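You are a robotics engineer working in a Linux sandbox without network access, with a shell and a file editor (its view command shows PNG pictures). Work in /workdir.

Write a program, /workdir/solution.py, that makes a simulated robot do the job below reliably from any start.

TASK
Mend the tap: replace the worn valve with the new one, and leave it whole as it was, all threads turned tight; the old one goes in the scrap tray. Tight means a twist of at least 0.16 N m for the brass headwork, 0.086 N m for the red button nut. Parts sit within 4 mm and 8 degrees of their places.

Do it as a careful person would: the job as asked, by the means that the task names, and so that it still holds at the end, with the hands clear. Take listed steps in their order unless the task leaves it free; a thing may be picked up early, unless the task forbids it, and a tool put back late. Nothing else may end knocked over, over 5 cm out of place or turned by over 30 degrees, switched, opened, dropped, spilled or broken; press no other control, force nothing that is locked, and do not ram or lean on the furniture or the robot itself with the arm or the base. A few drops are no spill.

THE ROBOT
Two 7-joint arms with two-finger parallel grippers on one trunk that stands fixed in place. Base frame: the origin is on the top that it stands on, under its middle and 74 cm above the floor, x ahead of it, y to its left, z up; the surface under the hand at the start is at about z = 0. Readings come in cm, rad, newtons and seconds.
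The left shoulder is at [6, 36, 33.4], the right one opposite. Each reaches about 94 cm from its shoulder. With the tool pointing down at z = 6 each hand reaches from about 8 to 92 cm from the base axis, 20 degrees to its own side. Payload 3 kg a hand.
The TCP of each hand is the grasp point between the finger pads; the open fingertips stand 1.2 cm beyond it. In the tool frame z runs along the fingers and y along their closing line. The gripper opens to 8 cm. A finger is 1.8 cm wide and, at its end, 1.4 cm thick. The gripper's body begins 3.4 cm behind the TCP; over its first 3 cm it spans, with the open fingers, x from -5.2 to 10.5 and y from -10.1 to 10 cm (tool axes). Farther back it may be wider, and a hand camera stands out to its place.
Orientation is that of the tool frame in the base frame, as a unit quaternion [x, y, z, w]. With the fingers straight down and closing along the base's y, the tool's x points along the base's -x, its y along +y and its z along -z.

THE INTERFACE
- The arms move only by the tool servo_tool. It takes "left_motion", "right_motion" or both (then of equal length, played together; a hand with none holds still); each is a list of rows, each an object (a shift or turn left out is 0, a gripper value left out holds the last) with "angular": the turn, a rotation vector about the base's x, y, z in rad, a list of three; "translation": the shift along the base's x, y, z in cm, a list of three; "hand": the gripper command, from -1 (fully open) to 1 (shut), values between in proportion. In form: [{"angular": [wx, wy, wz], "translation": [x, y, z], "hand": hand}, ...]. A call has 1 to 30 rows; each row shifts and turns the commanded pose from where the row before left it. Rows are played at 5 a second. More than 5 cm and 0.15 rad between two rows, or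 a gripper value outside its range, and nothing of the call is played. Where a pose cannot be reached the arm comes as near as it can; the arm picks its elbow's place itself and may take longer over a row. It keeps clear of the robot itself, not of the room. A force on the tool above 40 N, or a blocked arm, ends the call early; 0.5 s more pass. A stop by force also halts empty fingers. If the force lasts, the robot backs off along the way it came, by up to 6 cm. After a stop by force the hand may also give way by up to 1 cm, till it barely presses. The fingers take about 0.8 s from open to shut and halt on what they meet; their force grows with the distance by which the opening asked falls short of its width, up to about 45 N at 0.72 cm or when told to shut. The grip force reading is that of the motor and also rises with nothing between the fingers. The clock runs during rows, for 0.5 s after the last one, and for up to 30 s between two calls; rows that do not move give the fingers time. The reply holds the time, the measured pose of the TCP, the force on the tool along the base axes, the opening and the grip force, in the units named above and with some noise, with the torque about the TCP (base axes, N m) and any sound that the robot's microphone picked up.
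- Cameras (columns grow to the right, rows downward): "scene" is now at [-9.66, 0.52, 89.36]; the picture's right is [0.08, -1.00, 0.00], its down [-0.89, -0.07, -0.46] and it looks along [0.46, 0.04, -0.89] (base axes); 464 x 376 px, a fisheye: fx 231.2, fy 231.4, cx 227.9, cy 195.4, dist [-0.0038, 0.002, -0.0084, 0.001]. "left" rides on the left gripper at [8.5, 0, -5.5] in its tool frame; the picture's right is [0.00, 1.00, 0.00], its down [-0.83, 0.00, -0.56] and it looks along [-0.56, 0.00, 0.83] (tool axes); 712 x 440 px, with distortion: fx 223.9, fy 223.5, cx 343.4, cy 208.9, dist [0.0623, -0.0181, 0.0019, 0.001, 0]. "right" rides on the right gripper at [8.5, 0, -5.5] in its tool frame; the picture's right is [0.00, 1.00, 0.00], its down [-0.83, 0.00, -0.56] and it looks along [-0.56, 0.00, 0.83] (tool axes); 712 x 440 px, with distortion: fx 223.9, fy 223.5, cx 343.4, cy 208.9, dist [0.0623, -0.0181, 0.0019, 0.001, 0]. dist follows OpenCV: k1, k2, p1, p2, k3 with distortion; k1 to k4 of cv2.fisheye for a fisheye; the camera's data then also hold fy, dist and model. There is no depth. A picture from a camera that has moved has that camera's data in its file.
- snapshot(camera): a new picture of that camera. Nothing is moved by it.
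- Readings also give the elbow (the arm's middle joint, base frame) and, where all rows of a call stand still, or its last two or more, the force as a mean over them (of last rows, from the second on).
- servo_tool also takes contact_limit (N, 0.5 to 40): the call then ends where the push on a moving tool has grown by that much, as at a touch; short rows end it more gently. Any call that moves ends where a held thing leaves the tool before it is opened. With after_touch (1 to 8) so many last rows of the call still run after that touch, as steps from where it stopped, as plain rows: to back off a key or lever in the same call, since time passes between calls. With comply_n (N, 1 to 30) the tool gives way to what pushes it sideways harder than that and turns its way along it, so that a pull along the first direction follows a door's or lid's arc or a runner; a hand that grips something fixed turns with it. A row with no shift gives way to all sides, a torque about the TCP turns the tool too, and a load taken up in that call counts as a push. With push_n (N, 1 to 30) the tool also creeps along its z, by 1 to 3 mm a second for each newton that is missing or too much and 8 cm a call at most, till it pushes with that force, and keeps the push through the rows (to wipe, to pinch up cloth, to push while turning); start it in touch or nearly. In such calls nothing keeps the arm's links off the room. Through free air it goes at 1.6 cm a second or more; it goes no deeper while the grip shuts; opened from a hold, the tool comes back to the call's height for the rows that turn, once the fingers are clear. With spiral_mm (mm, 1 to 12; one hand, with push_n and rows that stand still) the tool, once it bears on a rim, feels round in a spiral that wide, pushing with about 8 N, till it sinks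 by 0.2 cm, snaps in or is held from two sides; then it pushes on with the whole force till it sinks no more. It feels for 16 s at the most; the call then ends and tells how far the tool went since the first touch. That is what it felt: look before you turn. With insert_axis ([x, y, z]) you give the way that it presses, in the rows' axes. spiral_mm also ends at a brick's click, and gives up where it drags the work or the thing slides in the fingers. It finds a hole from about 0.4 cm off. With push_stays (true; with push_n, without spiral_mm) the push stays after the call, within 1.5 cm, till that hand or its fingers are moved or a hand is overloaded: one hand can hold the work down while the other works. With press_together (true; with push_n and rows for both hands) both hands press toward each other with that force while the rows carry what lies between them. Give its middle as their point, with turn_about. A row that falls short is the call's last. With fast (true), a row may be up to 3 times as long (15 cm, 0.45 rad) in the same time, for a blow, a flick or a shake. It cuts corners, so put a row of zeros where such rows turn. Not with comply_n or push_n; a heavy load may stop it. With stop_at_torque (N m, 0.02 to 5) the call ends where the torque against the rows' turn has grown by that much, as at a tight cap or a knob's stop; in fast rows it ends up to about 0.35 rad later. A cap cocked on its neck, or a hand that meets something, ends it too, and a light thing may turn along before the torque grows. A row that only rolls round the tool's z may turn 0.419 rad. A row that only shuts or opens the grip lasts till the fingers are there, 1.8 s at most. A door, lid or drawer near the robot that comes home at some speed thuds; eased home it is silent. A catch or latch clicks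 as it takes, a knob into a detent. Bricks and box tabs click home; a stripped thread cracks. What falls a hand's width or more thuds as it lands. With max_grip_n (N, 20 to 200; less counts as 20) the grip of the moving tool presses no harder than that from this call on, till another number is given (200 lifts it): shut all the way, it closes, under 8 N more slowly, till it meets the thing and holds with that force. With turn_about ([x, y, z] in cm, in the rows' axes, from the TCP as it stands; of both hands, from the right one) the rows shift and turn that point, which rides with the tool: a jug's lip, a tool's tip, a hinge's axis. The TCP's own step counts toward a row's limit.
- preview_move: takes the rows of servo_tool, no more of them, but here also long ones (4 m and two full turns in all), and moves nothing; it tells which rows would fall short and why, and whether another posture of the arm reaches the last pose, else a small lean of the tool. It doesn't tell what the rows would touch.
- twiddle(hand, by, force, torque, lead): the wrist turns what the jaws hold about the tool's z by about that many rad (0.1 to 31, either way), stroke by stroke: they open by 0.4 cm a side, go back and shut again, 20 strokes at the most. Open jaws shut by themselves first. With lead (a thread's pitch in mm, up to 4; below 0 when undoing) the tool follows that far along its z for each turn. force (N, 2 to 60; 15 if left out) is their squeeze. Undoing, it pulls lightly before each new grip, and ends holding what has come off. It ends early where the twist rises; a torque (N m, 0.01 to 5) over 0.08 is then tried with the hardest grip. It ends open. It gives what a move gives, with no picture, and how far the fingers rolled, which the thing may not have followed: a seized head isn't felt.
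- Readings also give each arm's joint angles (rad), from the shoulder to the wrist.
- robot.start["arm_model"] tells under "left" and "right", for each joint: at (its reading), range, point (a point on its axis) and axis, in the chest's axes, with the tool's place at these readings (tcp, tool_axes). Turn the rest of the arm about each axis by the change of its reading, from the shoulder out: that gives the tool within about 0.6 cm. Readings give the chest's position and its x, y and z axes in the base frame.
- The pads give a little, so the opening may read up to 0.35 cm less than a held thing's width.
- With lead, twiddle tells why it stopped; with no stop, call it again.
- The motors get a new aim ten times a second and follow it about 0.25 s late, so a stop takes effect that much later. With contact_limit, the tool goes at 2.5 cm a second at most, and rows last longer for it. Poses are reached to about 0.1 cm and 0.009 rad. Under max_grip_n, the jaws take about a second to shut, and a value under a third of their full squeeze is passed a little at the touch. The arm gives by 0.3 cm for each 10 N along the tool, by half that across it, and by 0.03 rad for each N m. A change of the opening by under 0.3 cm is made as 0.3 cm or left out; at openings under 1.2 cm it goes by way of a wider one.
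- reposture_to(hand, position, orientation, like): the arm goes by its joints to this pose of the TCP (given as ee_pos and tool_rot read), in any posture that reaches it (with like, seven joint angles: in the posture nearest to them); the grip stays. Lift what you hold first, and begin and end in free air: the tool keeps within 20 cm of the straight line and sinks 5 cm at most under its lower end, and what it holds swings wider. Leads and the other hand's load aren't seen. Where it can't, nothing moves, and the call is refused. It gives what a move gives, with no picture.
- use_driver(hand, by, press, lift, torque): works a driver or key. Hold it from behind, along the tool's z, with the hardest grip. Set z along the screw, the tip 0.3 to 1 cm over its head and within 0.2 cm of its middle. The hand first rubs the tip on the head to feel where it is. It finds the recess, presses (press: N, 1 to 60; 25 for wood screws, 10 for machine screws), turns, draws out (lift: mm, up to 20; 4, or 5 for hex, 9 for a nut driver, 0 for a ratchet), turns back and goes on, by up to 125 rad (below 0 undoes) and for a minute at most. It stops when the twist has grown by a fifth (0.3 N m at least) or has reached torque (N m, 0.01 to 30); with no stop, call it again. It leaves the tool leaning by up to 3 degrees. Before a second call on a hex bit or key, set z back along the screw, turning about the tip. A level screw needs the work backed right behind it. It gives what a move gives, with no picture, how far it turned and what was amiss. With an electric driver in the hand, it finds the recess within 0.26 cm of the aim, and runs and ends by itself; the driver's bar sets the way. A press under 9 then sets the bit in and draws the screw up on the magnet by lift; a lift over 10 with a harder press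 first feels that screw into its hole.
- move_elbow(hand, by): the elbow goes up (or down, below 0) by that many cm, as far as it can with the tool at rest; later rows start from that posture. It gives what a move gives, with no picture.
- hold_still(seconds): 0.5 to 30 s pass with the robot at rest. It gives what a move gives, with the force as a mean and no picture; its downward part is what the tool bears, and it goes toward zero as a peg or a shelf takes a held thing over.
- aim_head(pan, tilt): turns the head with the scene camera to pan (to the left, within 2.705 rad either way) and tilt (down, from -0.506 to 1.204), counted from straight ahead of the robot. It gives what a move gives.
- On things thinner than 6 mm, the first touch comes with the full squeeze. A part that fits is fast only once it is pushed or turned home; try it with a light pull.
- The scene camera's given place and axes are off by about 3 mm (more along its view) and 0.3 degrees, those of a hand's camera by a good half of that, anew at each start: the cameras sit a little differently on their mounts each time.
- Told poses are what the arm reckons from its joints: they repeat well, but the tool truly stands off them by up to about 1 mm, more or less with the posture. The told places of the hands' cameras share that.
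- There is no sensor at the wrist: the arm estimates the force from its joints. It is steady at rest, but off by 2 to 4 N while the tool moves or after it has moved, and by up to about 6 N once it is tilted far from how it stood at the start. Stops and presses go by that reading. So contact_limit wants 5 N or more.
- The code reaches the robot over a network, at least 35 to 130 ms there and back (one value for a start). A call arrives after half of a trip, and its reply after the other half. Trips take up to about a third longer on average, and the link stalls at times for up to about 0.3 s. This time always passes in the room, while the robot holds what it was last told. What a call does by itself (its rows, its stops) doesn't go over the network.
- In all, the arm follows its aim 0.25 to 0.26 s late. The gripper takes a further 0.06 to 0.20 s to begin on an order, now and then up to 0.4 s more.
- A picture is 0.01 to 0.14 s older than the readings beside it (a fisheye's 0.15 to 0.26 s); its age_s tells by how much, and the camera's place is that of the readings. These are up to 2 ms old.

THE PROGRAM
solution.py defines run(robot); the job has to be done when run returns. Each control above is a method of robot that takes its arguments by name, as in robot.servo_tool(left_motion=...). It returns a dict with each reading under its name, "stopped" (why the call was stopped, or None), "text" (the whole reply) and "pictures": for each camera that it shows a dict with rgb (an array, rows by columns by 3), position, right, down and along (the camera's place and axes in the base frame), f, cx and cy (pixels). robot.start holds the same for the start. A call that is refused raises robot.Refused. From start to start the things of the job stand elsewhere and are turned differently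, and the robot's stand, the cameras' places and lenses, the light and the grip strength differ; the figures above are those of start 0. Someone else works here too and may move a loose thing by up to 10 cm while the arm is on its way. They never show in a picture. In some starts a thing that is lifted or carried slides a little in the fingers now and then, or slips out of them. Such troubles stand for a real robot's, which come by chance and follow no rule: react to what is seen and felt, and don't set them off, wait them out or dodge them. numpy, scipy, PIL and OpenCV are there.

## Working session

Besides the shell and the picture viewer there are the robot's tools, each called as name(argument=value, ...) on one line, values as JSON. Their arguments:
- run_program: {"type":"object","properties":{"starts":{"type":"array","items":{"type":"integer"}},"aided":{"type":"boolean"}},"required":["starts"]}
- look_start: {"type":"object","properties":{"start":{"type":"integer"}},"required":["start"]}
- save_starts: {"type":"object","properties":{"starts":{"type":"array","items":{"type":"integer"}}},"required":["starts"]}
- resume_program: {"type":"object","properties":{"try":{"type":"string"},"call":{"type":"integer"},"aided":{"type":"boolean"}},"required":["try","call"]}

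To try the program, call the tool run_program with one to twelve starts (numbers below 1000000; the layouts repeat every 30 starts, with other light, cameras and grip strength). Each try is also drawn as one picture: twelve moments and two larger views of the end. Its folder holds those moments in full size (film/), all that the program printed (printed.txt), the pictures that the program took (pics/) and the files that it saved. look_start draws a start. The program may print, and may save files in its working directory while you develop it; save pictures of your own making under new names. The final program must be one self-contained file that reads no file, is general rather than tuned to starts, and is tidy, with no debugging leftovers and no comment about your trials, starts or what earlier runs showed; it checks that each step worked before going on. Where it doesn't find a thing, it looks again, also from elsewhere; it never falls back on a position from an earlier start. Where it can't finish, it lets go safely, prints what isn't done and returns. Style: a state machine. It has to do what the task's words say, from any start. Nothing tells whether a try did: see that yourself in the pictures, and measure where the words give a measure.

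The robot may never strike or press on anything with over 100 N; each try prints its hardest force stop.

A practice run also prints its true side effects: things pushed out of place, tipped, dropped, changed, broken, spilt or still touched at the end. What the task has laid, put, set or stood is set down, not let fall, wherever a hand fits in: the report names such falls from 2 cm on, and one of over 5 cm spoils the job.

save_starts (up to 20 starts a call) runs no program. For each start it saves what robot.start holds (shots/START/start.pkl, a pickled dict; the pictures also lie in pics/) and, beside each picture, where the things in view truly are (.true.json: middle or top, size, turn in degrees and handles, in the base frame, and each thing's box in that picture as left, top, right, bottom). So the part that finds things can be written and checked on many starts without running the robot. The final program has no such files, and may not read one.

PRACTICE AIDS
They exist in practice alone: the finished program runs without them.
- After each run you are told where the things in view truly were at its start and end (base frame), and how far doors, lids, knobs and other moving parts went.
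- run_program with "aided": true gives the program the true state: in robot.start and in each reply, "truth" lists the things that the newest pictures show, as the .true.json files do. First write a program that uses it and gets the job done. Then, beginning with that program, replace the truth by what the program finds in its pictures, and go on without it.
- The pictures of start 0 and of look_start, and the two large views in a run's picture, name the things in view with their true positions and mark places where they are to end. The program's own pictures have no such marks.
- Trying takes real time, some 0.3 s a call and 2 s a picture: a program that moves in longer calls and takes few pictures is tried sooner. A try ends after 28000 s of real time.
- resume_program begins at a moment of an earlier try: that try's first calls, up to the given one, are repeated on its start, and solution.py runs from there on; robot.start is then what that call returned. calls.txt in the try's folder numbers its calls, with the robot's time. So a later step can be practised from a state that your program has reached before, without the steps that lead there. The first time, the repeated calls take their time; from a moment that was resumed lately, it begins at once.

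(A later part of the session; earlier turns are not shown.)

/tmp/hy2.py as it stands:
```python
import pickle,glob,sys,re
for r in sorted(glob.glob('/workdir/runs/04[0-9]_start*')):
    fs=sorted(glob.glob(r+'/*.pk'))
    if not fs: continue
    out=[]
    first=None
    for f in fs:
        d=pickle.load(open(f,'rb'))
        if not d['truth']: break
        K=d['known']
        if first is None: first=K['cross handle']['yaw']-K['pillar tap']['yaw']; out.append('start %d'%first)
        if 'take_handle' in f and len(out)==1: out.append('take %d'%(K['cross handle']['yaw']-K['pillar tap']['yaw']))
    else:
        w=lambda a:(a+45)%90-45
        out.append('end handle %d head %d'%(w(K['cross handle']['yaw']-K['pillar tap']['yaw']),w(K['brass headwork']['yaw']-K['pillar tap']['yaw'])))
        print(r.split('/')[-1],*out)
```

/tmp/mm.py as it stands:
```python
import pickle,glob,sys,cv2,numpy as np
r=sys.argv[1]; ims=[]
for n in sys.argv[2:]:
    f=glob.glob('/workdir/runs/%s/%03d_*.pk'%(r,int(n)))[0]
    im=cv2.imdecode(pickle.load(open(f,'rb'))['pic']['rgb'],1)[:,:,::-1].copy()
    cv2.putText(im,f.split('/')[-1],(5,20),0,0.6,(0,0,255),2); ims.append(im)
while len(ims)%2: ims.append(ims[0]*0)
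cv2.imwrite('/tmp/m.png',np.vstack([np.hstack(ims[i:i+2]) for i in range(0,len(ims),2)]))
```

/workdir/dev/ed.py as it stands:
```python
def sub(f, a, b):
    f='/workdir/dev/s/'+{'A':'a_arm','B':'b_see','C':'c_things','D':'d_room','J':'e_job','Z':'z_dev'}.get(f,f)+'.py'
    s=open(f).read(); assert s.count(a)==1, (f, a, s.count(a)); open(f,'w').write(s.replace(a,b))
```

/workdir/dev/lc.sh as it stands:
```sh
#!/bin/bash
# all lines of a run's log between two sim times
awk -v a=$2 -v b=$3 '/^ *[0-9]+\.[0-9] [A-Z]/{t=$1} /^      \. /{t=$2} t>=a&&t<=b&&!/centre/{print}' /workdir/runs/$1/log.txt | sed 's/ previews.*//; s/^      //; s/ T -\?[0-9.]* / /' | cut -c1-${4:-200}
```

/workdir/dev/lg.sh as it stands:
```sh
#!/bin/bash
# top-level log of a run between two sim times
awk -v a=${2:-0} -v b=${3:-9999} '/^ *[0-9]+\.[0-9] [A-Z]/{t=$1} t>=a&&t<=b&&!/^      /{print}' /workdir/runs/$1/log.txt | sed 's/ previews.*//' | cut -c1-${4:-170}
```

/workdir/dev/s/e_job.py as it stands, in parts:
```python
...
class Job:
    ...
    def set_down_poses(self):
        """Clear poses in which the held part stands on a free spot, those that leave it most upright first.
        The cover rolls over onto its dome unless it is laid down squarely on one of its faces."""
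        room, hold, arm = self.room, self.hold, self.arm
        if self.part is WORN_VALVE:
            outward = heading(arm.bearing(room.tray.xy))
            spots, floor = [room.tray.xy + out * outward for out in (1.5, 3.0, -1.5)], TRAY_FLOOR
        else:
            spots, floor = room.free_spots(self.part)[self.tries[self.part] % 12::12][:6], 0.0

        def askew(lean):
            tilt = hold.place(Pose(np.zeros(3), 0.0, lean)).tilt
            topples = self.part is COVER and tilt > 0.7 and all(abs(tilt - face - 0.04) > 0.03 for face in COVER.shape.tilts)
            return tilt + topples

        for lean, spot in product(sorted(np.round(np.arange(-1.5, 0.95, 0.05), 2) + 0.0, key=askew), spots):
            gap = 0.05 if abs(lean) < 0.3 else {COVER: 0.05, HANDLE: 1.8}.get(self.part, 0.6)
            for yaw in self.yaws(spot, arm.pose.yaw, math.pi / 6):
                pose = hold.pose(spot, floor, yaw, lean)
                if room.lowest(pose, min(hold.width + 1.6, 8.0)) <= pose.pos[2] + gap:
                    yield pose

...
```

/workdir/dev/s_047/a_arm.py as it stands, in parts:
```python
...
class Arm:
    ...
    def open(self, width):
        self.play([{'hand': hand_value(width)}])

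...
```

```bash
cd /workdir; dev/lg.sh 048_start136 | grep -B3 -A5 TROUBLE | cut -c1-150 | head -40; grep -h "passed its limit" runs/048_start1{36,41}/log.txt | cut -c1-220; dev/lg.sh 048_start140 | grep -B4 -A12 TROUBLE | cut -c1-150 | head -40
```

```text
 322.0 SET_DOWN worn valve
   first_in_reach [25.4, -22.59, 3.39] yaw 0.52 lean -0.10
   first_in_reach [25.69, -22.87, 3.39] yaw 0.53 lean -0.10
   TROUBLE in choose : the hand cannot get there
 386.7 RECOVER worn valve
 394.0 FIND worn valve
   first_in_reach [30.76, -19.91, 10.05] yaw 0.53 lean 0.00
   examine [25.6, -22.9] -> [25.4, -23.01, 2.05] yaw -1 tilt 0 score 0.85 | true [25.4, -23.0, 2.1] yaw -163.0 tilt 0
 402.6 FIND new valve
      .  512.6 servo 5  {'contact_limit': 6} [18.72, 7.65, 12.47] F [0.6, 2.3, 1.7] T -0.02 w 2.15 q [0.1, 0.3, 1.1, 2.5, -0.6, 0.6, -2.8] stopped in row 3 (right hand): the force on the tool passed its limit at 42 N (th
      .  976.6 servo 1 [0.10250000000000004]  [57.06, -19.61, 1.21] F [-0.3, -1.0, 0.3] T -0.05 w 3.2 q [0.2, 0.6, 0.1, 2.2, -0.2, 0.3, -2.2] stopped in row 1 (right hand): the force on the tool passed its limit at 40 N 
   first_in_reach [21.58, 32.79, 12.25] yaw 2.36 lean 0.40
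   examine [23.0, 30.9] -> [23.29, 31.1, 1.65] yaw 0 tilt 0 score 0.47 | true [23.3, 30.4, 1.9] yaw -23.0 tilt 33
 367.1 PICK new valve
   first_in_reach [23.29, 31.1, 2.9] yaw 0.39 lean -0.20
   TROUBLE in pick : stopped in row 11 (right hand): the force on the tool changed by as much as was asked; the commanded pose now lies on the row's l
 377.2 RECOVER new valve
 386.6 FIND new valve
   first_in_reach [28.82, 33.43, 10.55] yaw 0.40 lean 0.00
   examine [23.3, 31.1] -> [23.22, 31.11, 1.65] yaw 0 tilt 0 score 0.50 | true [23.2, 30.5, 1.9] yaw -23.0 tilt 32
 390.9 FETCH new valve
   first_in_reach [23.22, 31.11, 2.23] yaw 2.88 lean 0.00
 408.4 SET_DOWN new valve
   first_in_reach [40.79, -36.85, 1.32] yaw 2.36 lean 0.00
 436.6 FIND new valve
   first_in_reach [36.53, -32.63, 9.65] yaw 2.36 lean 0.00
   examine [40.8, -36.9] -> [40.79, -36.94, 1.65] yaw 0 tilt 0 score 0.75 | true [40.8, -36.9, 1.7] yaw -54.0 tilt 0
 440.6 PICK new valve
```

```bash
cd /workdir; dev/lc.sh 048_start136 320 394 190 | sed 's/stopped in.*/S/'; dev/lc.sh 048_start136 505 515 250
```

```text
.  320.8 servo 1 [1.0] {'max_grip_n': 22} [18.64, 7.6, 11.01] F [0.6, 0.3, 1.7] w 0.55 q [0.7, 0.2, 0.6, 2.6, -0.2, 0.4, -0.6] 
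.  322.0 servo 3  {'contact_limit': 15} [18.63, 7.56, 12.51] F [1.0, 0.5, -0.5] w 0.55 q [0.7, 0.1, 0.6, 2.6, -0.2, 0.5, -0.7] 
 322.0 SET_DOWN worn valve
.  327.7 servo 1   [18.62, 7.6, 15.5] F [-0.2, -1.5, -1.2] w 0.55 q [0.6, 0.0, 0.6, 2.6, -0.0, 0.5, -0.8] 
.  330.0 servo 8   [35.99, -10.08, 27.97] F [0.5, 3.3, 1.3] w 0.55 q [0.5, -0.4, 0.2, 2.6, 0.1, 0.9, -1.5] 
.  331.2 repos 0  {'hand': 'right', 'position': [36.0, -10.0, 28.0], 'orientation': [-0.8656193960080787, 0.5007025676533016, 0.0, 0.0], 'like': [0.714090698612158, -0.2, 0.0, 2.5, 0.0, 0.8,
   first_in_reach [25.4, -22.59, 3.39] yaw 0.52 lean -0.10
.  348.3 servo 12   [25.36, -22.53, 15.54] F [1.0, 1.8, 0.7] w 0.55 q [-0.4, -1.6, 1.4, 3.0, 1.3, 1.7, -0.8] 
locate TRAY [23.09, -24.6, 2.5] yaw 80 tilt 0 score 0.88
.  354.1 servo 1   [25.38, -22.52, 15.64] F [0.8, 1.2, -0.1] w 0.55 q [-0.4, -1.6, 1.4, 3.0, 1.3, 1.7, -0.8] 
.  356.7 servo 6   [25.39, -9.98, 27.98] F [-0.3, 0.3, 0.4] w 0.55 q [-0.4, -1.4, 1.1, 2.7, 1.0, 1.7, -0.5] 
.  359.4 repos 0  {'hand': 'right', 'position': [36.0, -10.0, 28.0], 'orientation': [-0.25880725869133525, 0.9659289843713544, 0.0, 0.0], 'like': [0.714090698612158, -0.2, 0.0, 2.5, 0.0, 0.8
   first_in_reach [25.69, -22.87, 3.39] yaw 0.53 lean -0.10
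.  375.4 servo 6   [25.66, -22.83, 15.51] F [-1.2, 1.4, 2.4] w 0.55 q [-0.4, -1.6, 1.4, 3.0, 1.3, 1.6, -0.8] 
.  376.5 servo 2   [25.81, -22.83, 10.29] F [0.4, 0.7, 2.3] w 0.55 q [-0.4, -1.5, 1.7, 3.0, 1.6, 1.6, -0.8] 
.  379.3 servo 11  {'contact_limit': 9} [25.68, -22.9, 4.94] F [-0.5, 1.4, 1.1] w 0.55 q [-0.5, -1.4, 1.9, 3.0, 1.8, 1.4, -0.8] 
.  382.5 servo 16  {'contact_limit': 6} [25.66, -22.83, 3.37] F [0.3, 1.7, 2.5] w 0.55 q [-0.5, -1.3, 1.9, 3.0, 1.8, 1.4, -0.9] S
.  383.3 servo 1   [25.66, -22.83, 3.37] F [0.3, 1.7, 2.7] w 0.55 q [-0.5, -1.3, 1.9, 3.0, 1.8, 1.4, -0.9] 
.  384.3 servo 1 [0.4624999999999999]  [25.66, -22.83, 3.36] F [0.2, 1.6, 2.6] w 2.15 q [-0.5, -1.3, 1.9, 3.0, 1.8, 1.4, -0.9] 
.  385.5 servo 3   [25.67, -22.84, 8.63] F [0.3, 1.0, -0.3] w 2.15 q [-0.4, -1.4, 1.7, 3.0, 1.6, 1.4, -0.8] 
.  386.7 servo 2   [25.78, -22.87, 11.79] F [-0.8, 1.1, 1.0] w 2.15 q [-0.4, -1.7, 1.6, 3.0, 1.6, 1.8, -0.8] 
   TROUBLE in choose : the hand cannot get there
 386.7 RECOVER worn valve
.  387.4 servo 1   [25.8, -22.85, 11.79] F [-0.9, 0.5, 0.9] w 2.15 q [-0.4, -1.7, 1.6, 3.0, 1.6, 1.7, -0.8] 
.  388.7 servo 1 [0.4]  [25.79, -22.85, 11.78] F [-0.9, 0.5, 0.9] w 2.45 q [-0.4, -1.7, 1.6, 3.0, 1.6, 1.7, -0.8] 
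.  389.6 servo 1   [25.78, -22.85, 13.7] F [0.0, 2.0, 0.4] w 2.45 q [-0.4, -1.6, 1.5, 3.0, 1.5, 1.7, -0.8] 
.  391.4 servo 6   [25.79, -9.89, 28.06] F [-0.9, 0.4, 0.4] w 2.45 q [-0.4, -1.4, 1.1, 2.6, 1.0, 1.7, -0.5] 
.  394.0 repos 0  {'hand': 'right', 'position': [36.0, -10.0, 28.0], 'orientation': [-0.25927169953054624, 0.9658044242094473, 0.0, 0.0], 'like': [0.714090698612158, -0.2, 0.0, 2.5, 0.0, 0.8
 394.0 FIND worn valve
   first_in_reach [30.76, -19.91, 10.05] yaw 0.53 lean 0.00
.  505.3 servo 13   [18.68, 7.65, 12.49] F [-2.0, 1.0, 1.4] w 1.75 q [0.8, 0.1, 0.4, 2.6, -0.1, 0.5, 1.8] 
.  506.4 servo 1 [0.125]  [18.68, 7.65, 12.48] F [-1.6, 0.8, 1.4] w 3.45 q [0.8, 0.1, 0.4, 2.6, -0.1, 0.5, 1.8] 
.  509.6 servo 13   [18.72, 7.63, 12.45] F [-0.5, 1.9, 1.1] w 3.45 q [0.1, 0.3, 1.1, 2.5, -0.6, 0.5, -2.8] 
.  510.4 servo 1   [18.71, 7.61, 12.64] F [-0.3, 1.7, 0.7] w 3.45 q [0.1, 0.3, 1.1, 2.5, -0.6, 0.6, -2.8] 
.  511.4 servo 1 [0.44999999999999996]  [18.71, 7.61, 12.63] F [-0.3, 1.7, 0.8] w 2.15 q [0.1, 0.3, 1.1, 2.5, -0.6, 0.6, -2.8] 
.  512.6 servo 5  {'contact_limit': 6} [18.72, 7.65, 12.47] F [0.6, 2.3, 1.7] w 2.15 q [0.1, 0.3, 1.1, 2.5, -0.6, 0.6, -2.8] stopped in row 3 (right hand): the force on the tool passed its limit at 42 N (the reading
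.  513.8 servo 1 [1.0] {'max_grip_n': 200} [18.69, 7.66, 12.47] F [-0.8, 2.3, 1.7] w 1.7 q [0.1, 0.3, 1.1, 2.5, -0.6, 0.6, -2.8] 
```

```bash
cd /workdir; python3 - <<'E'
exec(open('/workdir/dev/ed.py').read())
sub('J','for out in (1.5, 3.0, -1.5)]','for out in (1.5, 3.0, 4.0, -1.5)]')
E
dev/mk2.sh z_dev.py
```

```text
1660 /workdir/solution.py
```

run_program(starts=[141,133,143,144,145,146,147,148,149,166], aided=true)

```text
start 141: the program ran to its end; ended at 848 s after 562 calls; force stops 0; side effects: none; picture: runs/049_start141/film.png
truly, at the start (base frame, cm): pillar tap middle [22.7, 7.3, 4.8], turned -128.0 degrees; bell cover middle [23.9, 6.4, 11.0], turned -128.0 degrees; cross handle middle [23.9, 6.4, 14.4], turned -128.0 degrees; scrap top [31.1, -16.5, 0.4], turned -95.0 degrees; orange t-shirt middle [59.3, 13.9, 3.6], its own corners (two of the hem, then the upper outer ends) [[51.4, 13.5, 0.5], [58.6, 14.3, 0.5], [64.2, 4.1, 0.5], [53.8, 21.6, 0.5]], the middle of its top edge [67.7, 11.6, 0.9], 21% lying open; white washing tub middle [59.0, 13.0, 4.5], turned -90.0 degrees; tap leaflet middle [47.0, 52.0, 13.3], turned -90.0 degrees
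truly, at the end (base frame, cm): pillar tap middle [22.8, 7.3, 4.8], turned -128.0 degrees; bell cover middle [24.0, 6.4, 11.0], turned -132.0 degrees; black spindle collar middle [23.9, 6.4, 13.1], turned -139.0 degrees; cross handle middle [24.0, 6.4, 14.4], turned -131.0 degrees; red button nut middle [23.9, 6.4, 15.6], turned 2.0 degrees; worn valve middle [32.7, -16.0, 2.1], turned -128.0 degrees; scrap top [31.1, -16.5, 0.4], turned -95.0 degrees; scrap tray middle [31.1, -16.5, 1.3], turned -95.0 degrees; tap leaflet middle [47.0, 52.0, 13.3], turned -90.0 degrees
The tap is mended and the worn valve is in the scrap tray.

start 133: the program ran to its end; ended at 913 s after 603 calls; force stops 0; side effects: none; picture: runs/049_start133/film.png
truly, at the start (base frame, cm): pillar tap middle [19.9, 17.8, 4.8], turned -66.0 degrees; new valve middle [27.0, 37.0, 2.6], turned -90.0 degrees; bell cover middle [21.2, 18.4, 11.0], turned -66.0 degrees; black spindle collar middle [21.2, 18.4, 13.1], turned -66.0 degrees; cross handle middle [21.2, 18.4, 14.4], turned -66.0 degrees; red button nut middle [21.2, 18.4, 15.6], turned -66.0 degrees; scrap top [28.3, -14.8, 0.4], turned -109.0 degrees; orange t-shirt middle [59.3, 13.9, 3.6], its own corners (two of the hem, then the upper outer ends) [[51.4, 13.5, 0.5], [58.6, 14.3, 0.5], [64.2, 4.1, 0.5], [53.8, 21.6, 0.5]], the middle of its top edge [67.7, 11.6, 0.9], 21% lying open; white washing tub middle [59.0, 13.0, 4.5], turned -90.0 degrees; tap leaflet middle [48.9, 52.7, 13.3], turned -85.0 degrees; spares board middle [27.0, 37.0, 0.5], turned -90.0 degrees
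truly, at the end (base frame, cm): pillar tap middle [19.9, 17.8, 4.8], turned -66.0 degrees; new valve middle [21.2, 18.4, 9.8], turned -90.0 degrees; bell cover middle [21.2, 18.4, 11.0], turned -71.0 degrees; black spindle collar middle [21.3, 18.4, 13.1], turned -66.0 degrees; cross handle middle [21.3, 18.5, 14.4], turned -67.0 degrees; red button nut middle [21.2, 18.4, 15.6], turned 91.0 degrees; worn valve middle [29.7, -13.8, 2.1], turned -67.0 degrees; scrap top [28.3, -14.8, 0.4], turned -109.0 degrees; scrap tray middle [28.3, -14.8, 1.3], turned -109.0 degrees; tap leaflet middle [48.9, 52.7, 13.3], turned -85.0 degrees
cross handle: it is not between the fingers
cross handle: looking for it
cross handle: the hand cannot get there
The tap is mended and the worn valve is in the scrap tray.

start 143: the program ran to its end; ended at 1102 s after 1274 calls; force stops 0; side effects: none; picture: runs/049_start143/film.png
truly, at the start (base frame, cm): pillar tap middle [19.3, -6.5, 4.8], turned -71.0 degrees; bell cover middle [20.7, -6.0, 11.0], turned -71.0 degrees; black spindle collar middle [20.7, -6.0, 13.1], turned -71.0 degrees; cross handle middle [20.7, -6.0, 14.4], turned -71.0 degrees; red button nut middle [20.7, -6.0, 15.6], turned -71.0 degrees; scrap top [21.8, -27.6, 0.4], turned -86.0 degrees; orange t-shirt middle [49.3, 3.9, 3.6], its own corners (two of the hem, then the upper outer ends) [[41.4, 3.5, 0.5], [48.6, 4.3, 0.5], [54.2, -5.9, 0.5], [43.8, 11.6, 0.5]], the middle of its top edge [57.7, 1.6, 0.9], 21% lying open; white washing tub middle [49.0, 3.0, 4.5], turned -90.0 degrees; scrap tray middle [21.8, -27.6, 1.3], turned -86.0 degrees
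truly, at the end (base frame, cm): pillar tap middle [19.3, -6.5, 4.8], turned -71.0 degrees; bell cover middle [20.7, -6.1, 11.0], turned -73.0 degrees; cross handle middle [20.8, -6.0, 14.4], turned -71.0 degrees; worn valve middle [24.6, -25.9, 2.1], turned -68.0 degrees; scrap top [21.9, -27.3, 0.4], turned -84.0 degrees; tap leaflet middle [38.3, 41.2, 13.3], turned -94.0 degrees; scrap tray middle [21.9, -27.3, 1.3], turned -84.0 degrees; orange t-shirt middle [49.3, 3.9, 3.6], its own corners (two of the hem, then the upper outer ends) [[41.4, 3.5, 0.5], [48.6, 4.3, 0.5], [54.2, -5.9, 0.5], [43.8, 11.6, 0.5]], the middle of its top edge [57.7, 1.6, 0.9], 21% lying open; white washing tub middle [49.0, 3.0, 4.5], turned -90.0 degrees
brass headwork: the hand cannot get there
worn valve: looking for it
The tap is mended and the worn valve is in the scrap tray.

start 144: the program ran to its end; ended at 844 s after 553 calls; force stops 0; side effects: none; picture: runs/049_start144/film.png
truly, at the start (base frame, cm): pillar tap middle [31.7, 6.6, 4.8], turned -46.0 degrees; bell cover middle [32.8, 7.7, 11.0], turned -46.0 degrees; cross handle middle [32.8, 7.7, 14.4], turned -46.0 degrees; scrap top [29.2, -21.6, 0.4], turned -97.0 degrees; tap leaflet middle [47.9, 48.2, 13.3], turned -89.0 degrees; orange t-shirt middle [59.3, 8.9, 3.6], its own corners (two of the hem, then the upper outer ends) [[51.4, 8.5, 0.5], [58.6, 9.3, 0.5], [64.2, -0.9, 0.5], [53.8, 16.6, 0.5]], the middle of its top edge [67.7, 6.6, 0.9], 21% lying open; white washing tub middle [59.0, 8.0, 4.5], turned -90.0 degrees; spares board middle [27.0, 32.4, 0.5], turned -89.0 degrees; scrap tray middle [29.2, -21.6, 1.3], turned -97.0 degrees
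truly, at the end (base frame, cm): pillar tap middle [31.7, 6.6, 4.8], turned -46.0 degrees; bell cover middle [32.8, 7.7, 11.0], turned -51.0 degrees; black spindle collar middle [32.7, 7.7, 13.1], turned -47.0 degrees; cross handle middle [32.7, 7.7, 14.4], turned -45.0 degrees; red button nut middle [32.8, 7.7, 15.6], turned 31.0 degrees; worn valve middle [30.7, -20.9, 2.1], turned -75.0 degrees; scrap top [29.2, -21.6, 0.4], turned -97.0 degrees; scrap tray middle [29.2, -21.6, 1.3], turned -97.0 degrees; tap leaflet middle [47.9, 48.2, 13.3], turned -89.0 degrees
bell cover: it is not between the fingers
bell cover: looking for it
The tap is mended and the worn valve is in the scrap tray.

start 145: the program ran to its end; ended at 829 s after 546 calls; force stops 0; side effects: none; picture: runs/049_start145/film.png
truly, at the start (base frame, cm): pillar tap middle [17.9, 5.2, 4.8], turned -120.0 degrees; bell cover middle [19.2, 4.5, 11.0], turned -120.0 degrees; cross handle middle [19.2, 4.5, 14.4], turned -120.0 degrees; scrap top [28.4, -25.1, 0.4], turned -77.0 degrees; tap leaflet middle [48.2, 44.1, 13.3], turned -89.0 degrees
truly, at the end (base frame, cm): pillar tap middle [17.9, 5.2, 4.8], turned -120.0 degrees; bell cover middle [19.2, 4.5, 11.0], turned -152.0 degrees; cross handle middle [19.2, 4.5, 14.4], turned -120.0 degrees; worn valve middle [30.2, -24.5, 2.1], turned -150.0 degrees; scrap top [28.4, -25.1, 0.4], turned -77.0 degrees; scrap tray middle [28.4, -25.1, 1.3], turned -77.0 degrees; tap leaflet middle [48.2, 44.1, 13.3], turned -89.0 degrees; orange t-shirt middle [59.3, 3.9, 3.6], its own corners (two of the hem, then the upper outer ends) [[51.4, 3.5, 0.5], [58.6, 4.3, 0.5], [64.2, -5.9, 0.5], [53.8, 11.6, 0.5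]], the middle of its top edge [67.7, 1.6, 0.9], 21% lying open; white washing tub middle [59.0, 3.0, 4.5], turned -90.0 degrees
bell cover: it is not between the fingers
bell cover: looking for it
The tap is mended and the worn valve is in the scrap tray.

start 146: the program ran to its end; ended at 827 s after 559 calls; force stops 0; side effects: none; picture: runs/049_start146/film.png
truly, at the start (base frame, cm): pillar tap middle [29.9, 10.3, 4.8], turned -123.0 degrees; new valve middle [32.3, 40.4, 2.6], turned -90.0 degrees; bell cover middle [31.2, 9.5, 11.0], turned -123.0 degrees; black spindle collar middle [31.2, 9.5, 13.1], turned -123.0 degrees; cross handle middle [31.2, 9.5, 14.4], turned -123.0 degrees; red button nut middle [31.2, 9.5, 15.6], turned -123.0 degrees; scrap top [34.9, -9.7, 0.4], turned -67.0 degrees; scrap tray middle [34.9, -9.7, 1.3], turned -67.0 degrees; orange t-shirt middle [64.3, 18.9, 3.6], its own corners (two of the hem, then the upper outer ends) [[56.4, 18.5, 0.5], [63.6, 19.3, 0.5], [69.2, 9.1, 0.5], [58.8, 26.6, 0.5]], the middle of its top edge [72.7, 16.6, 0.9], 21% lying open; white washing tub middle [64.0, 18.0, 4.5], turned -90.0 degrees; spares board middle [32.3, 40.4, 0.5], turned -90.0 degrees; tap leaflet middle [53.8, 58.5, 13.3], turned -89.0 degrees
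truly, at the end (base frame, cm): pillar tap middle [29.9, 10.3, 4.8], turned -123.0 degrees; new valve middle [31.2, 9.4, 9.8], turned -121.0 degrees; bell cover middle [31.3, 9.4, 11.0], turned -154.0 degrees; black spindle collar middle [31.2, 9.4, 13.1], turned -123.0 degrees; cross handle middle [31.2, 9.4, 14.4], turned -121.0 degrees; red button nut middle [31.2, 9.4, 15.6], turned -47.0 degrees; worn valve middle [36.2, -8.8, 2.1], turned -153.0 degrees; scrap top [34.9, -9.7, 0.4], turned -67.0 degrees; scrap tray middle [34.9, -9.7, 1.3], turned -67.0 degrees; tap leaflet middle [53.8, 58.5, 13.3], turned -89.0 degrees
The tap is mended and the worn valve is in the scrap tray.

start 147: the program ran to its end; ended at 1111 s after 747 calls; force stops 0; side effects: none; picture: runs/049_start147/film.png
truly, at the start (base frame, cm): pillar tap middle [29.0, 9.0, 4.8], turned -53.0 degrees; new valve middle [27.4, 41.7, 2.6], turned -86.0 degrees; bell cover middle [30.2, 9.9, 11.0], turned -53.0 degrees; black spindle collar middle [30.2, 9.9, 13.1], turned -53.0 degrees; cross handle middle [30.2, 9.9, 14.4], turned -53.0 degrees; red button nut middle [30.2, 9.9, 15.6], turned -53.0 degrees; scrap top [28.7, -12.0, 0.4], turned -65.0 degrees; tap leaflet middle [49.3, 58.9, 13.3], turned -88.0 degrees; scrap tray middle [28.7, -12.0, 1.3], turned -65.0 degrees; orange t-shirt middle [59.3, 18.9, 3.6], its own corners (two of the hem, then the upper outer ends) [[51.4, 18.5, 0.5], [58.6, 19.3, 0.5], [64.2, 9.1, 0.5], [53.8, 26.6, 0.5]], the middle of its top edge [67.7, 16.6, 0.9], 21% lying open; white washing tub middle [59.0, 18.0, 4.5], turned -90.0 degrees
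truly, at the end (base frame, cm): pillar tap middle [29.0, 9.0, 4.8], turned -53.0 degrees; new valve middle [30.1, 9.9, 9.8], turned -64.0 degrees; bell cover middle [30.1, 9.9, 11.0], turned 124.0 degrees; black spindle collar middle [30.2, 10.0, 13.1], turned -55.0 degrees; cross handle middle [30.2, 10.0, 14.4], turned -59.0 degrees; red button nut middle [30.2, 9.9, 15.6], turned 138.0 degrees; worn valve middle [29.9, -11.3, 2.1], turned -53.0 degrees; scrap top [28.7, -12.0, 0.4], turned -65.0 degrees; scrap tray middle [28.7, -12.0, 1.3], turned -65.0 degrees; tap leaflet middle [49.3, 58.9, 13.3], turned -88.0 degrees
bell cover: stopped in row 3 (right hand): the held thing left the tool; the commanded pose is now the measured one
bell cover: looking for it
bell cover: it is not between the fingers
bell cover: looking for it
bell cover: stopped in row 3 (right hand): the held thing left the tool; the commanded pose is now the measured one
The tap is mended and the worn valve is in the scrap tray.

start 148: the program ran to its end; ended at 793 s after 525 calls; force stops 0; side effects: none; picture: runs/049_start148/film.png
truly, at the start (base frame, cm): pillar tap middle [22.4, 21.1, 4.8], turned -69.0 degrees; new valve middle [32.0, 37.0, 2.6], turned -90.0 degrees; bell cover middle [23.8, 21.7, 11.0], turned -69.0 degrees; black spindle collar middle [23.8, 21.7, 13.1], turned -69.0 degrees; cross handle middle [23.8, 21.7, 14.4], turned -69.0 degrees; red button nut middle [23.8, 21.7, 15.6], turned -69.0 degrees; scrap top [33.0, -18.7, 0.4], turned -104.0 degrees; tap leaflet middle [54.2, 52.2, 13.3], turned -94.0 degrees; spares board middle [32.0, 37.0, 0.5], turned -90.0 degrees; orange t-shirt middle [64.3, 13.9, 3.6], its own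 corners (two of the hem, then the upper outer ends) [[56.4, 13.5, 0.5], [63.6, 14.3, 0.5], [69.2, 4.1, 0.5], [58.8, 21.6, 0.5]], the middle of its top edge [72.7, 11.6, 0.9], 21% lying open; white washing tub middle [64.0, 13.0, 4.5], turned -90.0 degrees
truly, at the end (base frame, cm): pillar tap middle [22.4, 21.1, 4.8], turned -69.0 degrees; new valve middle [23.8, 21.7, 9.8], turned -91.0 degrees; bell cover middle [23.8, 21.7, 11.0], turned -71.0 degrees; black spindle collar middle [23.8, 21.7, 13.1], turned -67.0 degrees; cross handle middle [23.8, 21.6, 14.4], turned -70.0 degrees; red button nut middle [23.8, 21.7, 15.6], turned 76.0 degrees; worn valve middle [34.6, -17.9, 2.1], turned -69.0 degrees; scrap top [33.0, -18.7, 0.4], turned -104.0 degrees; scrap tray middle [33.0, -18.7, 1.3], turned -104.0 degrees; tap leaflet middle [54.2, 52.2, 13.3], turned -94.0 degrees
The tap is mended and the worn valve is in the scrap tray.

start 149: the program ran to its end; ended at 1017 s after 680 calls; force stops 1, the hardest at 40 N; side effects: none; picture: runs/049_start149/film.png
truly, at the start (base frame, cm): pillar tap middle [35.1, 15.0, 4.8], turned -59.0 degrees; new valve middle [27.3, 35.5, 2.6], turned -96.0 degrees; bell cover middle [36.4, 15.8, 11.0], turned -59.0 degrees; black spindle collar middle [36.4, 15.8, 13.1], turned -59.0 degrees; cross handle middle [36.4, 15.8, 14.4], turned -59.0 degrees; red button nut middle [36.4, 15.8, 15.6], turned -59.0 degrees; scrap top [27.6, -14.9, 0.4], turned -56.0 degrees; tap leaflet middle [47.7, 52.0, 13.3], turned -92.0 degrees; spares board middle [27.3, 35.5, 0.5], turned -96.0 degrees; orange t-shirt middle [59.3, 13.9, 3.6], its own corners (two of the hem, then the upper outer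 ends) [[51.4, 13.5, 0.5], [58.6, 14.3, 0.5], [64.2, 4.1, 0.5], [53.8, 21.6, 0.5]], the middle of its top edge [67.7, 11.6, 0.9], 21% lying open; white washing tub middle [59.0, 13.0, 4.5], turned -90.0 degrees
truly, at the end (base frame, cm): pillar tap middle [35.1, 15.0, 4.8], turned -59.0 degrees; new valve middle [36.5, 15.8, 9.8], turned -96.0 degrees; bell cover middle [36.4, 15.7, 11.0], turned -57.0 degrees; black spindle collar middle [36.5, 15.8, 13.1], turned -89.0 degrees; cross handle middle [36.5, 15.8, 14.4], turned -60.0 degrees; red button nut middle [36.4, 15.8, 15.6], turned 82.0 degrees; worn valve middle [28.8, -14.0, 2.1], turned -59.0 degrees; scrap top [27.6, -14.9, 0.4], turned -56.0 degrees; scrap tray middle [27.6, -14.9, 1.3], turned -56.0 degrees; tap leaflet middle [47.7, 52.0, 13.3], turned -92.0 degrees
brass headwork: its square would leave the handle askew
The tap is mended and the worn valve is in the scrap tray.

start 166: the program ran to its end; ended at 857 s after 818 calls; force stops 0; side effects: none; picture: runs/049_start166/film.png
truly, at the start (base frame, cm): pillar tap middle [17.2, 7.3, 4.8], turned -74.0 degrees; bell cover middle [18.7, 7.7, 11.0], turned -74.0 degrees; cross handle middle [18.7, 7.7, 14.4], turned -74.0 degrees; scrap top [23.1, -24.5, 0.4], turned -100.0 degrees; tap leaflet middle [42.5, 43.6, 13.3], turned -90.0 degrees; orange t-shirt middle [54.3, 3.9, 3.6], its own corners (two of the hem, then the upper outer ends) [[46.4, 3.5, 0.5], [53.6, 4.3, 0.5], [59.2, -5.9, 0.5], [48.8, 11.6, 0.5]], the middle of its top edge [62.7, 1.6, 0.9], 21% lying open; white washing tub middle [54.0, 3.0, 4.5], turned -90.0 degrees
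truly, at the end (base frame, cm): pillar tap middle [17.2, 7.2, 4.8], turned -75.0 degrees; bell cover middle [18.7, 7.7, 11.0], turned -76.0 degrees; cross handle middle [18.7, 7.6, 14.4], turned 13.0 degrees; worn valve middle [25.4, -23.0, 2.1], turned 166.0 degrees; scrap top [23.1, -24.5, 0.4], turned -100.0 degrees; tap leaflet middle [42.5, 43.6, 13.3], turned -90.0 degrees; scrap tray middle [23.1, -24.5, 1.3], turned -100.0 degrees; orange t-shirt middle [54.3, 3.9, 3.6], its own corners (two of the hem, then the upper outer ends) [[46.4, 3.5, 0.5], [53.6, 4.3, 0.5], [59.2, -5.9, 0.5], [48.8, 11.6, 0.5]], the middle of its top edge [62.7, 1.6, 0.9], 21% lying open; white washing tub middle [54.0, 3.0, 4.5], turned -90.0 degrees
The tap is mended and the worn valve is in the scrap tray.
```

```bash
cd /workdir; rm -rf dev/s_049; cp -r dev/s dev/s_049; dev/lg.sh 049_start143 | grep -v "^   first_in_reach" | sed -n 1,200p | grep -n -B6 -A14 -m3 "TROUBLE" | cut -c1-150 | head -70; dev/lg.sh 049_start143 | grep -A14 "SET_DOWN worn" | cut -c1-150 | head -40
```

```text
15-   feel foot-seat 0.1
16- 212.7 SET_DOWN bell cover
17- 231.8 TAKE brass headwork
18-   feel foot-seat 0.05
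19- 244.4 UNSCREW brass headwork
20- 293.1 SET_DOWN brass headwork
21:   TROUBLE in set_down : the hand cannot get there
22- 300.0 RECOVER brass headwork
23- 306.1 SET_DOWN brass headwork
24- 323.7 TAKE worn valve
25-   feel foot-seat 0.05
26- 337.8 SET_DOWN worn valve
27- 429.7 FIND worn valve
28-   examine [25.6, -25.8] -> None | true [25.1, -25.8, 2.1] yaw -71.0 tilt 0
29-   examine [25.1, -25.8] -> None | true [25.1, -25.8, 2.1] yaw -71.0 tilt 0 (old)
30-   examine [27.8, -11.0] -> None | true [25.1, -25.8, 2.1] yaw -71.0 tilt 0
31:   TROUBLE in first_in_reach : the hand cannot get there
32-   examine [12.9, -9.7] -> None | true [25.1, -25.8, 2.1] yaw -71.0 tilt 0 (old)
33-   examine [48.6, -25.7] -> None | true [25.1, -25.8, 2.1] yaw -71.0 tilt 0 (old)
34-   examine [40.7, -25.8] -> None | true [25.1, -25.8, 2.1] yaw -71.0 tilt 0
35- 494.7 FETCH worn valve
36- 518.5 SET_DOWN worn valve
37- 552.3 FIND worn valve
38-   examine [24.7, -25.9] -> [24.79, -25.98, 2.05] yaw 0 tilt 0 score 0.80 | true [24.6, -25.9, 2.1] yaw -68.0 tilt 0
39- 564.2 FIND new valve
40-   examine [17.7, 25.9] -> [17.76, 25.82, 2.55] yaw -4 tilt 0 score 0.78 | true [17.5, 25.8, 2.6] yaw -91.0 tilt 0
41- 568.6 PICK new valve
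42- 597.6 SET_DOWN new valve
43- 622.3 FIND new valve
44-   examine [49.9, -32.1] -> [49.86, -32.06, 1.65] yaw 7 tilt 0 score 0.77 | true [49.7, -31.9, 1.7] yaw -121.0 tilt 0
45- 625.8 PICK new valve
 337.8 SET_DOWN worn valve
   first_in_reach [24.9, -25.76, 3.45] yaw 0.69 lean -0.20
   first_in_reach [25.82, -25.75, 3.45] yaw 0.16 lean -0.20
 429.7 FIND worn valve
   first_in_reach [31.5, -24.81, 10.05] yaw 0.16 lean 0.00
   examine [25.6, -25.8] -> None | true [25.1, -25.8, 2.1] yaw -71.0 tilt 0
   first_in_reach [30.01, -22.44, 10.05] yaw 0.60 lean 0.00
   examine [25.1, -25.8] -> None | true [25.1, -25.8, 2.1] yaw -71.0 tilt 0 (old)
   first_in_reach [32.75, -7.59, 11.95] yaw 0.59 lean 0.00
   first_in_reach [27.87, -10.99, 11.95] yaw 2.17 lean 0.00
   first_in_reach [27.87, -10.99, 11.95] yaw 3.74 lean 0.00
   examine [27.8, -11.0] -> None | true [25.1, -25.8, 2.1] yaw -71.0 tilt 0
   first_in_reach [8.18, -5.97, 11.95] yaw 2.48 lean 0.00
   TROUBLE in first_in_reach : the hand cannot get there
   examine [12.9, -9.7] -> None | true [25.1, -25.8, 2.1] yaw -71.0 tilt 0 (old)
--
 518.5 SET_DOWN worn valve
   first_in_reach [24.48, -25.84, 1.91] yaw -0.00 lean -0.25
   first_in_reach [24.69, -25.87, 1.91] yaw -0.00 lean -0.25
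 552.3 FIND worn valve
   first_in_reach [30.69, -25.89, 10.05] yaw -0.00 lean 0.00
   examine [24.7, -25.9] -> [24.79, -25.98, 2.05] yaw 0 tilt 0 score 0.80 | true [24.6, -25.9, 2.1] yaw -68.0 tilt 0
 564.2 FIND new valve
   first_in_reach [23.27, 28.2, 10.55] yaw 0.39 lean 0.00
   examine [17.7, 25.9] -> [17.76, 25.82, 2.55] yaw -4 tilt 0 score 0.78 | true [17.5, 25.8, 2.6] yaw -91.0 tilt 0
 568.6 PICK new valve
   first_in_reach [17.76, 25.82, 3.8] yaw 2.95 lean 0.25
 597.6 SET_DOWN new valve
   first_in_reach [49.88, -32.13, 2.9] yaw 2.42 lean 0.25
 622.3 FIND new valve
   first_in_reach [45.39, -28.16, 9.65] yaw 2.42 lean 0.00
```

```bash
cd /workdir; for r in 149 147; do grep -E "in hand|contact \[|see_on_tap|TROUBLE" runs/049_start$r/log.txt | cut -c1-140; echo; done; python3 /tmp/hy2.py | grep 049
```

```text
   see_on_tap [36.52, 15.74, 14.35] yaw 30 tilt 0 score 0.51 | true [36.4, 15.8, 14.4] yaw -59.0 tilt 0
   in hand [36.43, 15.87, 15.85] yaw 223 tilt 0 score 0.08 expected 211
   contact [36.4, 15.8, 12.8] yaw -26.0 tilt 0 wanted 31 axis [36.41, 15.78]
   see_on_tap [36.42, 15.72, 12.25] yaw 151 tilt 0 score 0.58 | true [36.4, 15.8, 12.3] yaw -27.0 tilt 0
   see_on_tap [36.45, 15.72, 12.25] yaw 151 tilt 0 score 0.57 | true [36.4, 15.8, 12.3] yaw -27.0 tilt 0
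   TROUBLE in tighten_headwork : its square would leave the handle askew
   in hand [36.58, 15.83, 15.85] yaw 207 tilt 0 score 0.10 expected 211
   contact [36.4, 15.8, 12.8] yaw 31.0 tilt 0 wanted 31 axis [36.42, 15.78]
   see_on_tap [36.42, 15.73, 12.25] yaw 29 tilt 0 score 0.50 | true [36.4, 15.8, 12.3] yaw 30.0 tilt 0
   see_on_tap [36.42, 15.72, 12.25] yaw 29 tilt 0 score 0.50 | true [36.4, 15.8, 12.3] yaw 30.0 tilt 0
   contact [36.4, 15.8, 16.1] yaw 47.0 tilt 0 wanted 31 axis [36.42, 15.78]

   see_on_tap [30.15, 9.89, 14.35] yaw 36 tilt 0 score 0.50 | true [30.2, 9.9, 14.4] yaw -53.0 tilt 0
   TROUBLE in set_down : stopped in row 3 (right hand): the held thing left the tool; the commanded pose is now the measured one
   in hand [30.17, 10.01, 15.85] yaw 131 tilt 0 score 0.08 expected 127
   contact [30.2, 9.9, 12.8] yaw -57.0 tilt 0 wanted 37 axis [30.2, 9.92]
   see_on_tap [30.17, 9.89, 12.25] yaw 122 tilt 0 score 0.53 | true [30.2, 9.9, 12.3] yaw -59.0 tilt 0
   see_on_tap [30.18, 9.89, 12.25] yaw 121 tilt 0 score 0.55 | true [30.2, 9.9, 12.3] yaw -59.0 tilt 0
   TROUBLE in pick : it is not between the fingers
   TROUBLE in pick : stopped in row 3 (right hand): the held thing left the tool; the commanded pose is now the measured one
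   contact [30.2, 9.9, 16.1] yaw 112.0 tilt 0 wanted 37 axis [30.2, 9.92]

049_start133 start 0 take 0 end handle -1 head -1
049_start141 start 0 take 0 end handle -3 head -3
049_start143 start 0 take 0 end handle 0 head -1
049_start144 start 0 take 1 end handle 1 head 1
049_start145 start 0 take 0 end handle 0 head -1
049_start146 start 0 take 0 end handle 2 head 1
049_start147 start 0 take 0 end handle -6 head -6
049_start148 start 0 take 0 end handle -1 head -1
049_start149 start 0 take 0 end handle -1 head -1
049_start166 start 0 take 0 end handle -2 head -1
```

```bash
cd /workdir; dev/lc.sh 049_start143 337 460 170 | sed 's/stopped in.*/S/; s/{.hand.: .right., .position.*//'; grep -hE "in hand|contact \[.*12\.8" runs/049_*/log.txt | cut -c1-100
```

```text
.  337.8 servo 3  {'contact_limit': 15} [20.91, -6.02, 12.51] F [0.3, -0.4, -2.8] w 0.53 q [0.9, -0.2, 0.3, 2.9, 0.1, 0.4, 0.8] 
 337.8 SET_DOWN worn valve
.  343.3 servo 1   [20.9, -6.04, 15.46] F [-0.9, -0.4, -1.3] w 0.53 q [0.9, -0.3, 0.3, 2.9, 0.2, 0.5, 0.8] 
.  345.1 servo 6   [36.02, -10.05, 27.99] F [0.2, -0.7, -1.2] w 0.53 q [0.7, -0.4, 0.1, 2.6, 0.0, 0.9, 0.5] 
.  345.9 repos 0  
   first_in_reach [24.9, -25.76, 3.45] yaw 0.69 lean -0.20
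.  375.5 servo 7   [24.94, -25.8, 15.57] F [-0.1, 0.5, -1.1] w 0.53 q [-0.4, -1.6, 1.4, 3.0, 1.3, 1.7, -1.1] 
locate TRAY [22.03, -27.64, 2.5] yaw 94 tilt 0 score 0.88
.  381.3 servo 1   [24.98, -25.72, 15.69] F [0.0, 0.8, -1.6] w 0.53 q [-0.4, -1.6, 1.4, 3.0, 1.3, 1.7, -1.1] 
.  383.1 servo 6   [24.95, -9.99, 28.04] F [0.4, -1.8, -1.3] w 0.53 q [-0.5, -1.4, 1.1, 2.6, 1.0, 1.8, -0.7] 
.  385.9 repos 0  
   first_in_reach [25.82, -25.75, 3.45] yaw 0.16 lean -0.20
.  413.8 servo 7   [25.82, -25.82, 15.53] F [-0.1, -0.8, -0.5] w 0.53 q [-0.5, -1.2, 1.3, 3.0, 1.1, 1.4, -0.5] 
.  414.8 servo 2   [25.86, -25.76, 10.39] F [0.3, -1.0, 0.5] w 0.53 q [-0.6, -1.2, 1.5, 3.0, 1.4, 1.4, -0.6] 
.  417.6 servo 11  {'contact_limit': 9} [25.86, -25.77, 4.91] F [0.1, -1.2, 0.6] w 0.53 q [-0.7, -1.1, 1.8, 3.0, 1.6, 1.2, -0.7] 
.  420.9 servo 16  {'contact_limit': 6} [25.84, -25.77, 3.38] F [0.9, -1.2, -0.8] w 0.53 q [-0.8, -1.1, 1.9, 3.0, 1.6, 1.2, -0.7] S
.  421.7 servo 1   [25.84, -25.77, 3.38] F [0.6, -1.0, -0.5] w 0.53 q [-0.8, -1.1, 1.9, 3.0, 1.6, 1.2, -0.7] 
.  422.7 servo 1 [0.4624999999999999]  [25.84, -25.77, 3.38] F [0.9, -1.2, -0.7] w 2.13 q [-0.8, -1.1, 1.9, 3.0, 1.6, 1.2, -0.7] 
.  423.9 servo 3   [25.83, -25.83, 8.75] F [0.7, 0.0, -2.3] w 2.13 q [-0.6, -1.1, 1.6, 3.0, 1.4, 1.3, -0.6] 
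.  425.0 servo 2   [25.76, -25.82, 13.71] F [1.1, 0.7, -1.1] w 2.13 q [-0.5, -1.3, 1.4, 3.0, 1.2, 1.4, -0.6] 
.  427.0 servo 7   [25.86, -10.03, 28.02] F [0.1, -0.6, -1.6] w 2.13 q [-0.5, -1.3, 1.1, 2.6, 1.0, 1.8, -0.2] 
.  429.7 repos 0  
 429.7 FIND worn valve
   first_in_reach [31.5, -24.81, 10.05] yaw 0.16 lean 0.00
.  432.5 servo 7 [-1.0]  [31.49, -24.84, 13.42] F [1.2, 0.3, -0.7] w 8.01 q [1.2, -0.6, -1.1, 3.0, -1.0, 0.7, 0.9] 
.  433.3 servo 1   [31.52, -24.85, 13.45] F [1.0, 0.5, -0.9] w 8.01 q [1.2, -0.6, -1.1, 3.0, -1.0, 0.7, 0.9] 
   examine [25.6, -25.8] -> None | true [25.1, -25.8, 2.1] yaw -71.0 tilt 0
.  434.1 servo 1   [31.51, -24.85, 13.45] F [0.9, 0.5, -0.7] w 8.01 q [1.2, -0.6, -1.1, 3.0, -1.0, 0.7, 0.9] 
.  437.1 servo 11 [-1.0]  [23.89, -0.01, 38.06] F [0.3, -0.6, -2.3] w 8.01 q [1.7, -0.6, -0.5, 2.4, -0.3, 1.2, 1.4] 
.  439.4 servo 8 [-1.0]  [39.94, -20.0, 35.98] F [-1.6, 0.1, -1.9] w 8.01 q [1.4, -0.9, -0.8, 2.5, -0.6, 1.3, 1.0] 
.  443.3 servo 12 [-1.0]  [31.97, 19.91, 36.1] F [-1.3, 0.5, -1.9] w 8.01 q [2.0, 0.3, -1.0, 1.7, 0.3, 1.2, 0.4] 
locate TRAY [21.85, -27.29, 2.5] yaw 94 tilt 0 score 0.38
   first_in_reach [30.01, -22.44, 10.05] yaw 0.60 lean 0.00
.  448.5 servo 14 [-1.0]  [30.0, -22.42, 18.24] F [0.7, 0.0, -0.8] w 8.01 q [1.3, -0.9, -1.0, 3.0, -0.9, 1.0, 0.5] 
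.  449.5 servo 3   [30.0, -22.42, 14.97] F [0.0, -0.4, -0.3] w 8.01 q [1.3, -0.8, -1.1, 3.0, -1.0, 0.8, 0.6] 
   examine [25.1, -25.8] -> None | true [25.1, -25.8, 2.1] yaw -71.0 tilt 0 (old)
   first_in_reach [32.75, -7.59, 11.95] yaw 0.59 lean 0.00
.  451.2 servo 5 [-1.0]  [32.76, -7.62, 13.45] F [-1.6, -1.3, -1.9] w 8.01 q [2.2, -0.3, -1.5, 2.7, -0.6, 0.5, 0.7] 
.  452.0 servo 1   [32.76, -7.58, 11.89] F [-0.3, 0.6, 0.9] w 8.01 q [2.3, -0.3, -1.6, 2.7, -0.6, 0.5, 0.6] 
find_part new valve 1 [27.87, -10.99, 0.77] yaw 200 tilt 107 score 0.41
find_part new valve 1 [27.87, -10.99, 0.77] yaw 200 tilt 107 score 0.41
   first_in_reach [27.87, -10.99, 11.95] yaw 2.17 lean 0.00
.  455.8 servo 12 [-1.0]  [27.87, -10.98, 11.93] F [1.2, 0.1, -0.3] w 8.01 q [2.1, -0.6, -1.5, 2.8, -1.1, 0.7, -0.6] 
   first_in_reach [27.87, -10.99, 11.95] yaw 3.74 lean 0.00
.  459.1 servo 12 [-1.0]  [27.87, -11.0, 11.91] F [-1.1, -0.2, -2.1] w 8.01 q [2.1, -0.8, -1.5, 2.8, -1.3, 0.9, -2.1] 
find_part new valve 3 [27.47, -9.87, 0.77] yaw 196 tilt 107 score 0.26
   examine [27.8, -11.0] -> None | true [25.1, -25.8, 2.1] yaw -71.0 tilt 0
   in hand [21.29, 18.54, 15.85] yaw 111 tilt 0 score 0.08 expected 114
   contact [21.2, 18.4, 12.8] yaw -65.0 tilt 0 wanted 24 axis [21.27, 18.42]
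   in hand [24.01, 6.31, 15.85] yaw 324 tilt 0 score 0.11 expected 322
   contact [23.9, 6.4, 12.8] yaw -39.0 tilt 0 wanted 52 axis [23.94, 6.39]
   in hand [21.13, -5.79, 15.85] yaw 196 tilt 0 score 0.10 expected 199
   contact [20.7, -6.0, 12.8] yaw -160.0 tilt 0 wanted 19 axis [20.89, -6.0]
   in hand [32.74, 7.53, 15.85] yaw 43 tilt 0 score 0.08 expected 45
   contact [32.8, 7.7, 12.8] yaw -133.0 tilt 0 wanted 45 axis [32.76, 7.68]
   in hand [19.29, 4.56, 15.85] yaw 148 tilt 0 score 0.08 expected 150
   contact [19.2, 4.5, 12.8] yaw -29.0 tilt 0 wanted 60 axis [19.19, 4.47]
   in hand [31.29, 9.48, 15.85] yaw 49 tilt 0 score 0.06 expected 57
   contact [31.2, 9.5, 12.8] yaw -121.0 tilt 0 wanted 57 axis [31.27, 9.46]
   in hand [30.17, 10.01, 15.85] yaw 131 tilt 0 score 0.08 expected 127
   contact [30.2, 9.9, 12.8] yaw -57.0 tilt 0 wanted 37 axis [30.2, 9.92]
   in hand [23.92, 21.61, 15.85] yaw 201 tilt 0 score 0.07 expected 201
   contact [23.8, 21.7, 12.8] yaw 22.0 tilt 0 wanted 21 axis [23.82, 21.64]
   in hand [36.43, 15.87, 15.85] yaw 223 tilt 0 score 0.08 expected 211
   contact [36.4, 15.8, 12.8] yaw -26.0 tilt 0 wanted 31 axis [36.41, 15.78]
   in hand [36.58, 15.83, 15.85] yaw 207 tilt 0 score 0.10 expected 211
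   contact [36.4, 15.8, 12.8] yaw 31.0 tilt 0 wanted 31 axis [36.42, 15.78]
   in hand [18.72, 7.59, 15.85] yaw 104 tilt 0 score 0.09 expected 105
   contact [18.7, 7.6, 12.8] yaw -74.0 tilt 0 wanted 15 axis [18.7, 7.63]
```

```bash
cd /workdir; ls runs/049_start143/*.pk | sed -n 8,18p | xargs -n1 basename | tr '\n' ' '; python3 /tmp/mm.py 049_start143 9 10 11 14
```

```text
008_take_handle.pk 009_set_down_valve.pk 010_find_valve.pk 011_find_valve.pk 012_find_valve.pk 013_find_valve.pk 014_find_valve.pk 015_find_valve.pk 016_find_valve.pk 017_find_valve.pk 018_find_valve.pk 
```

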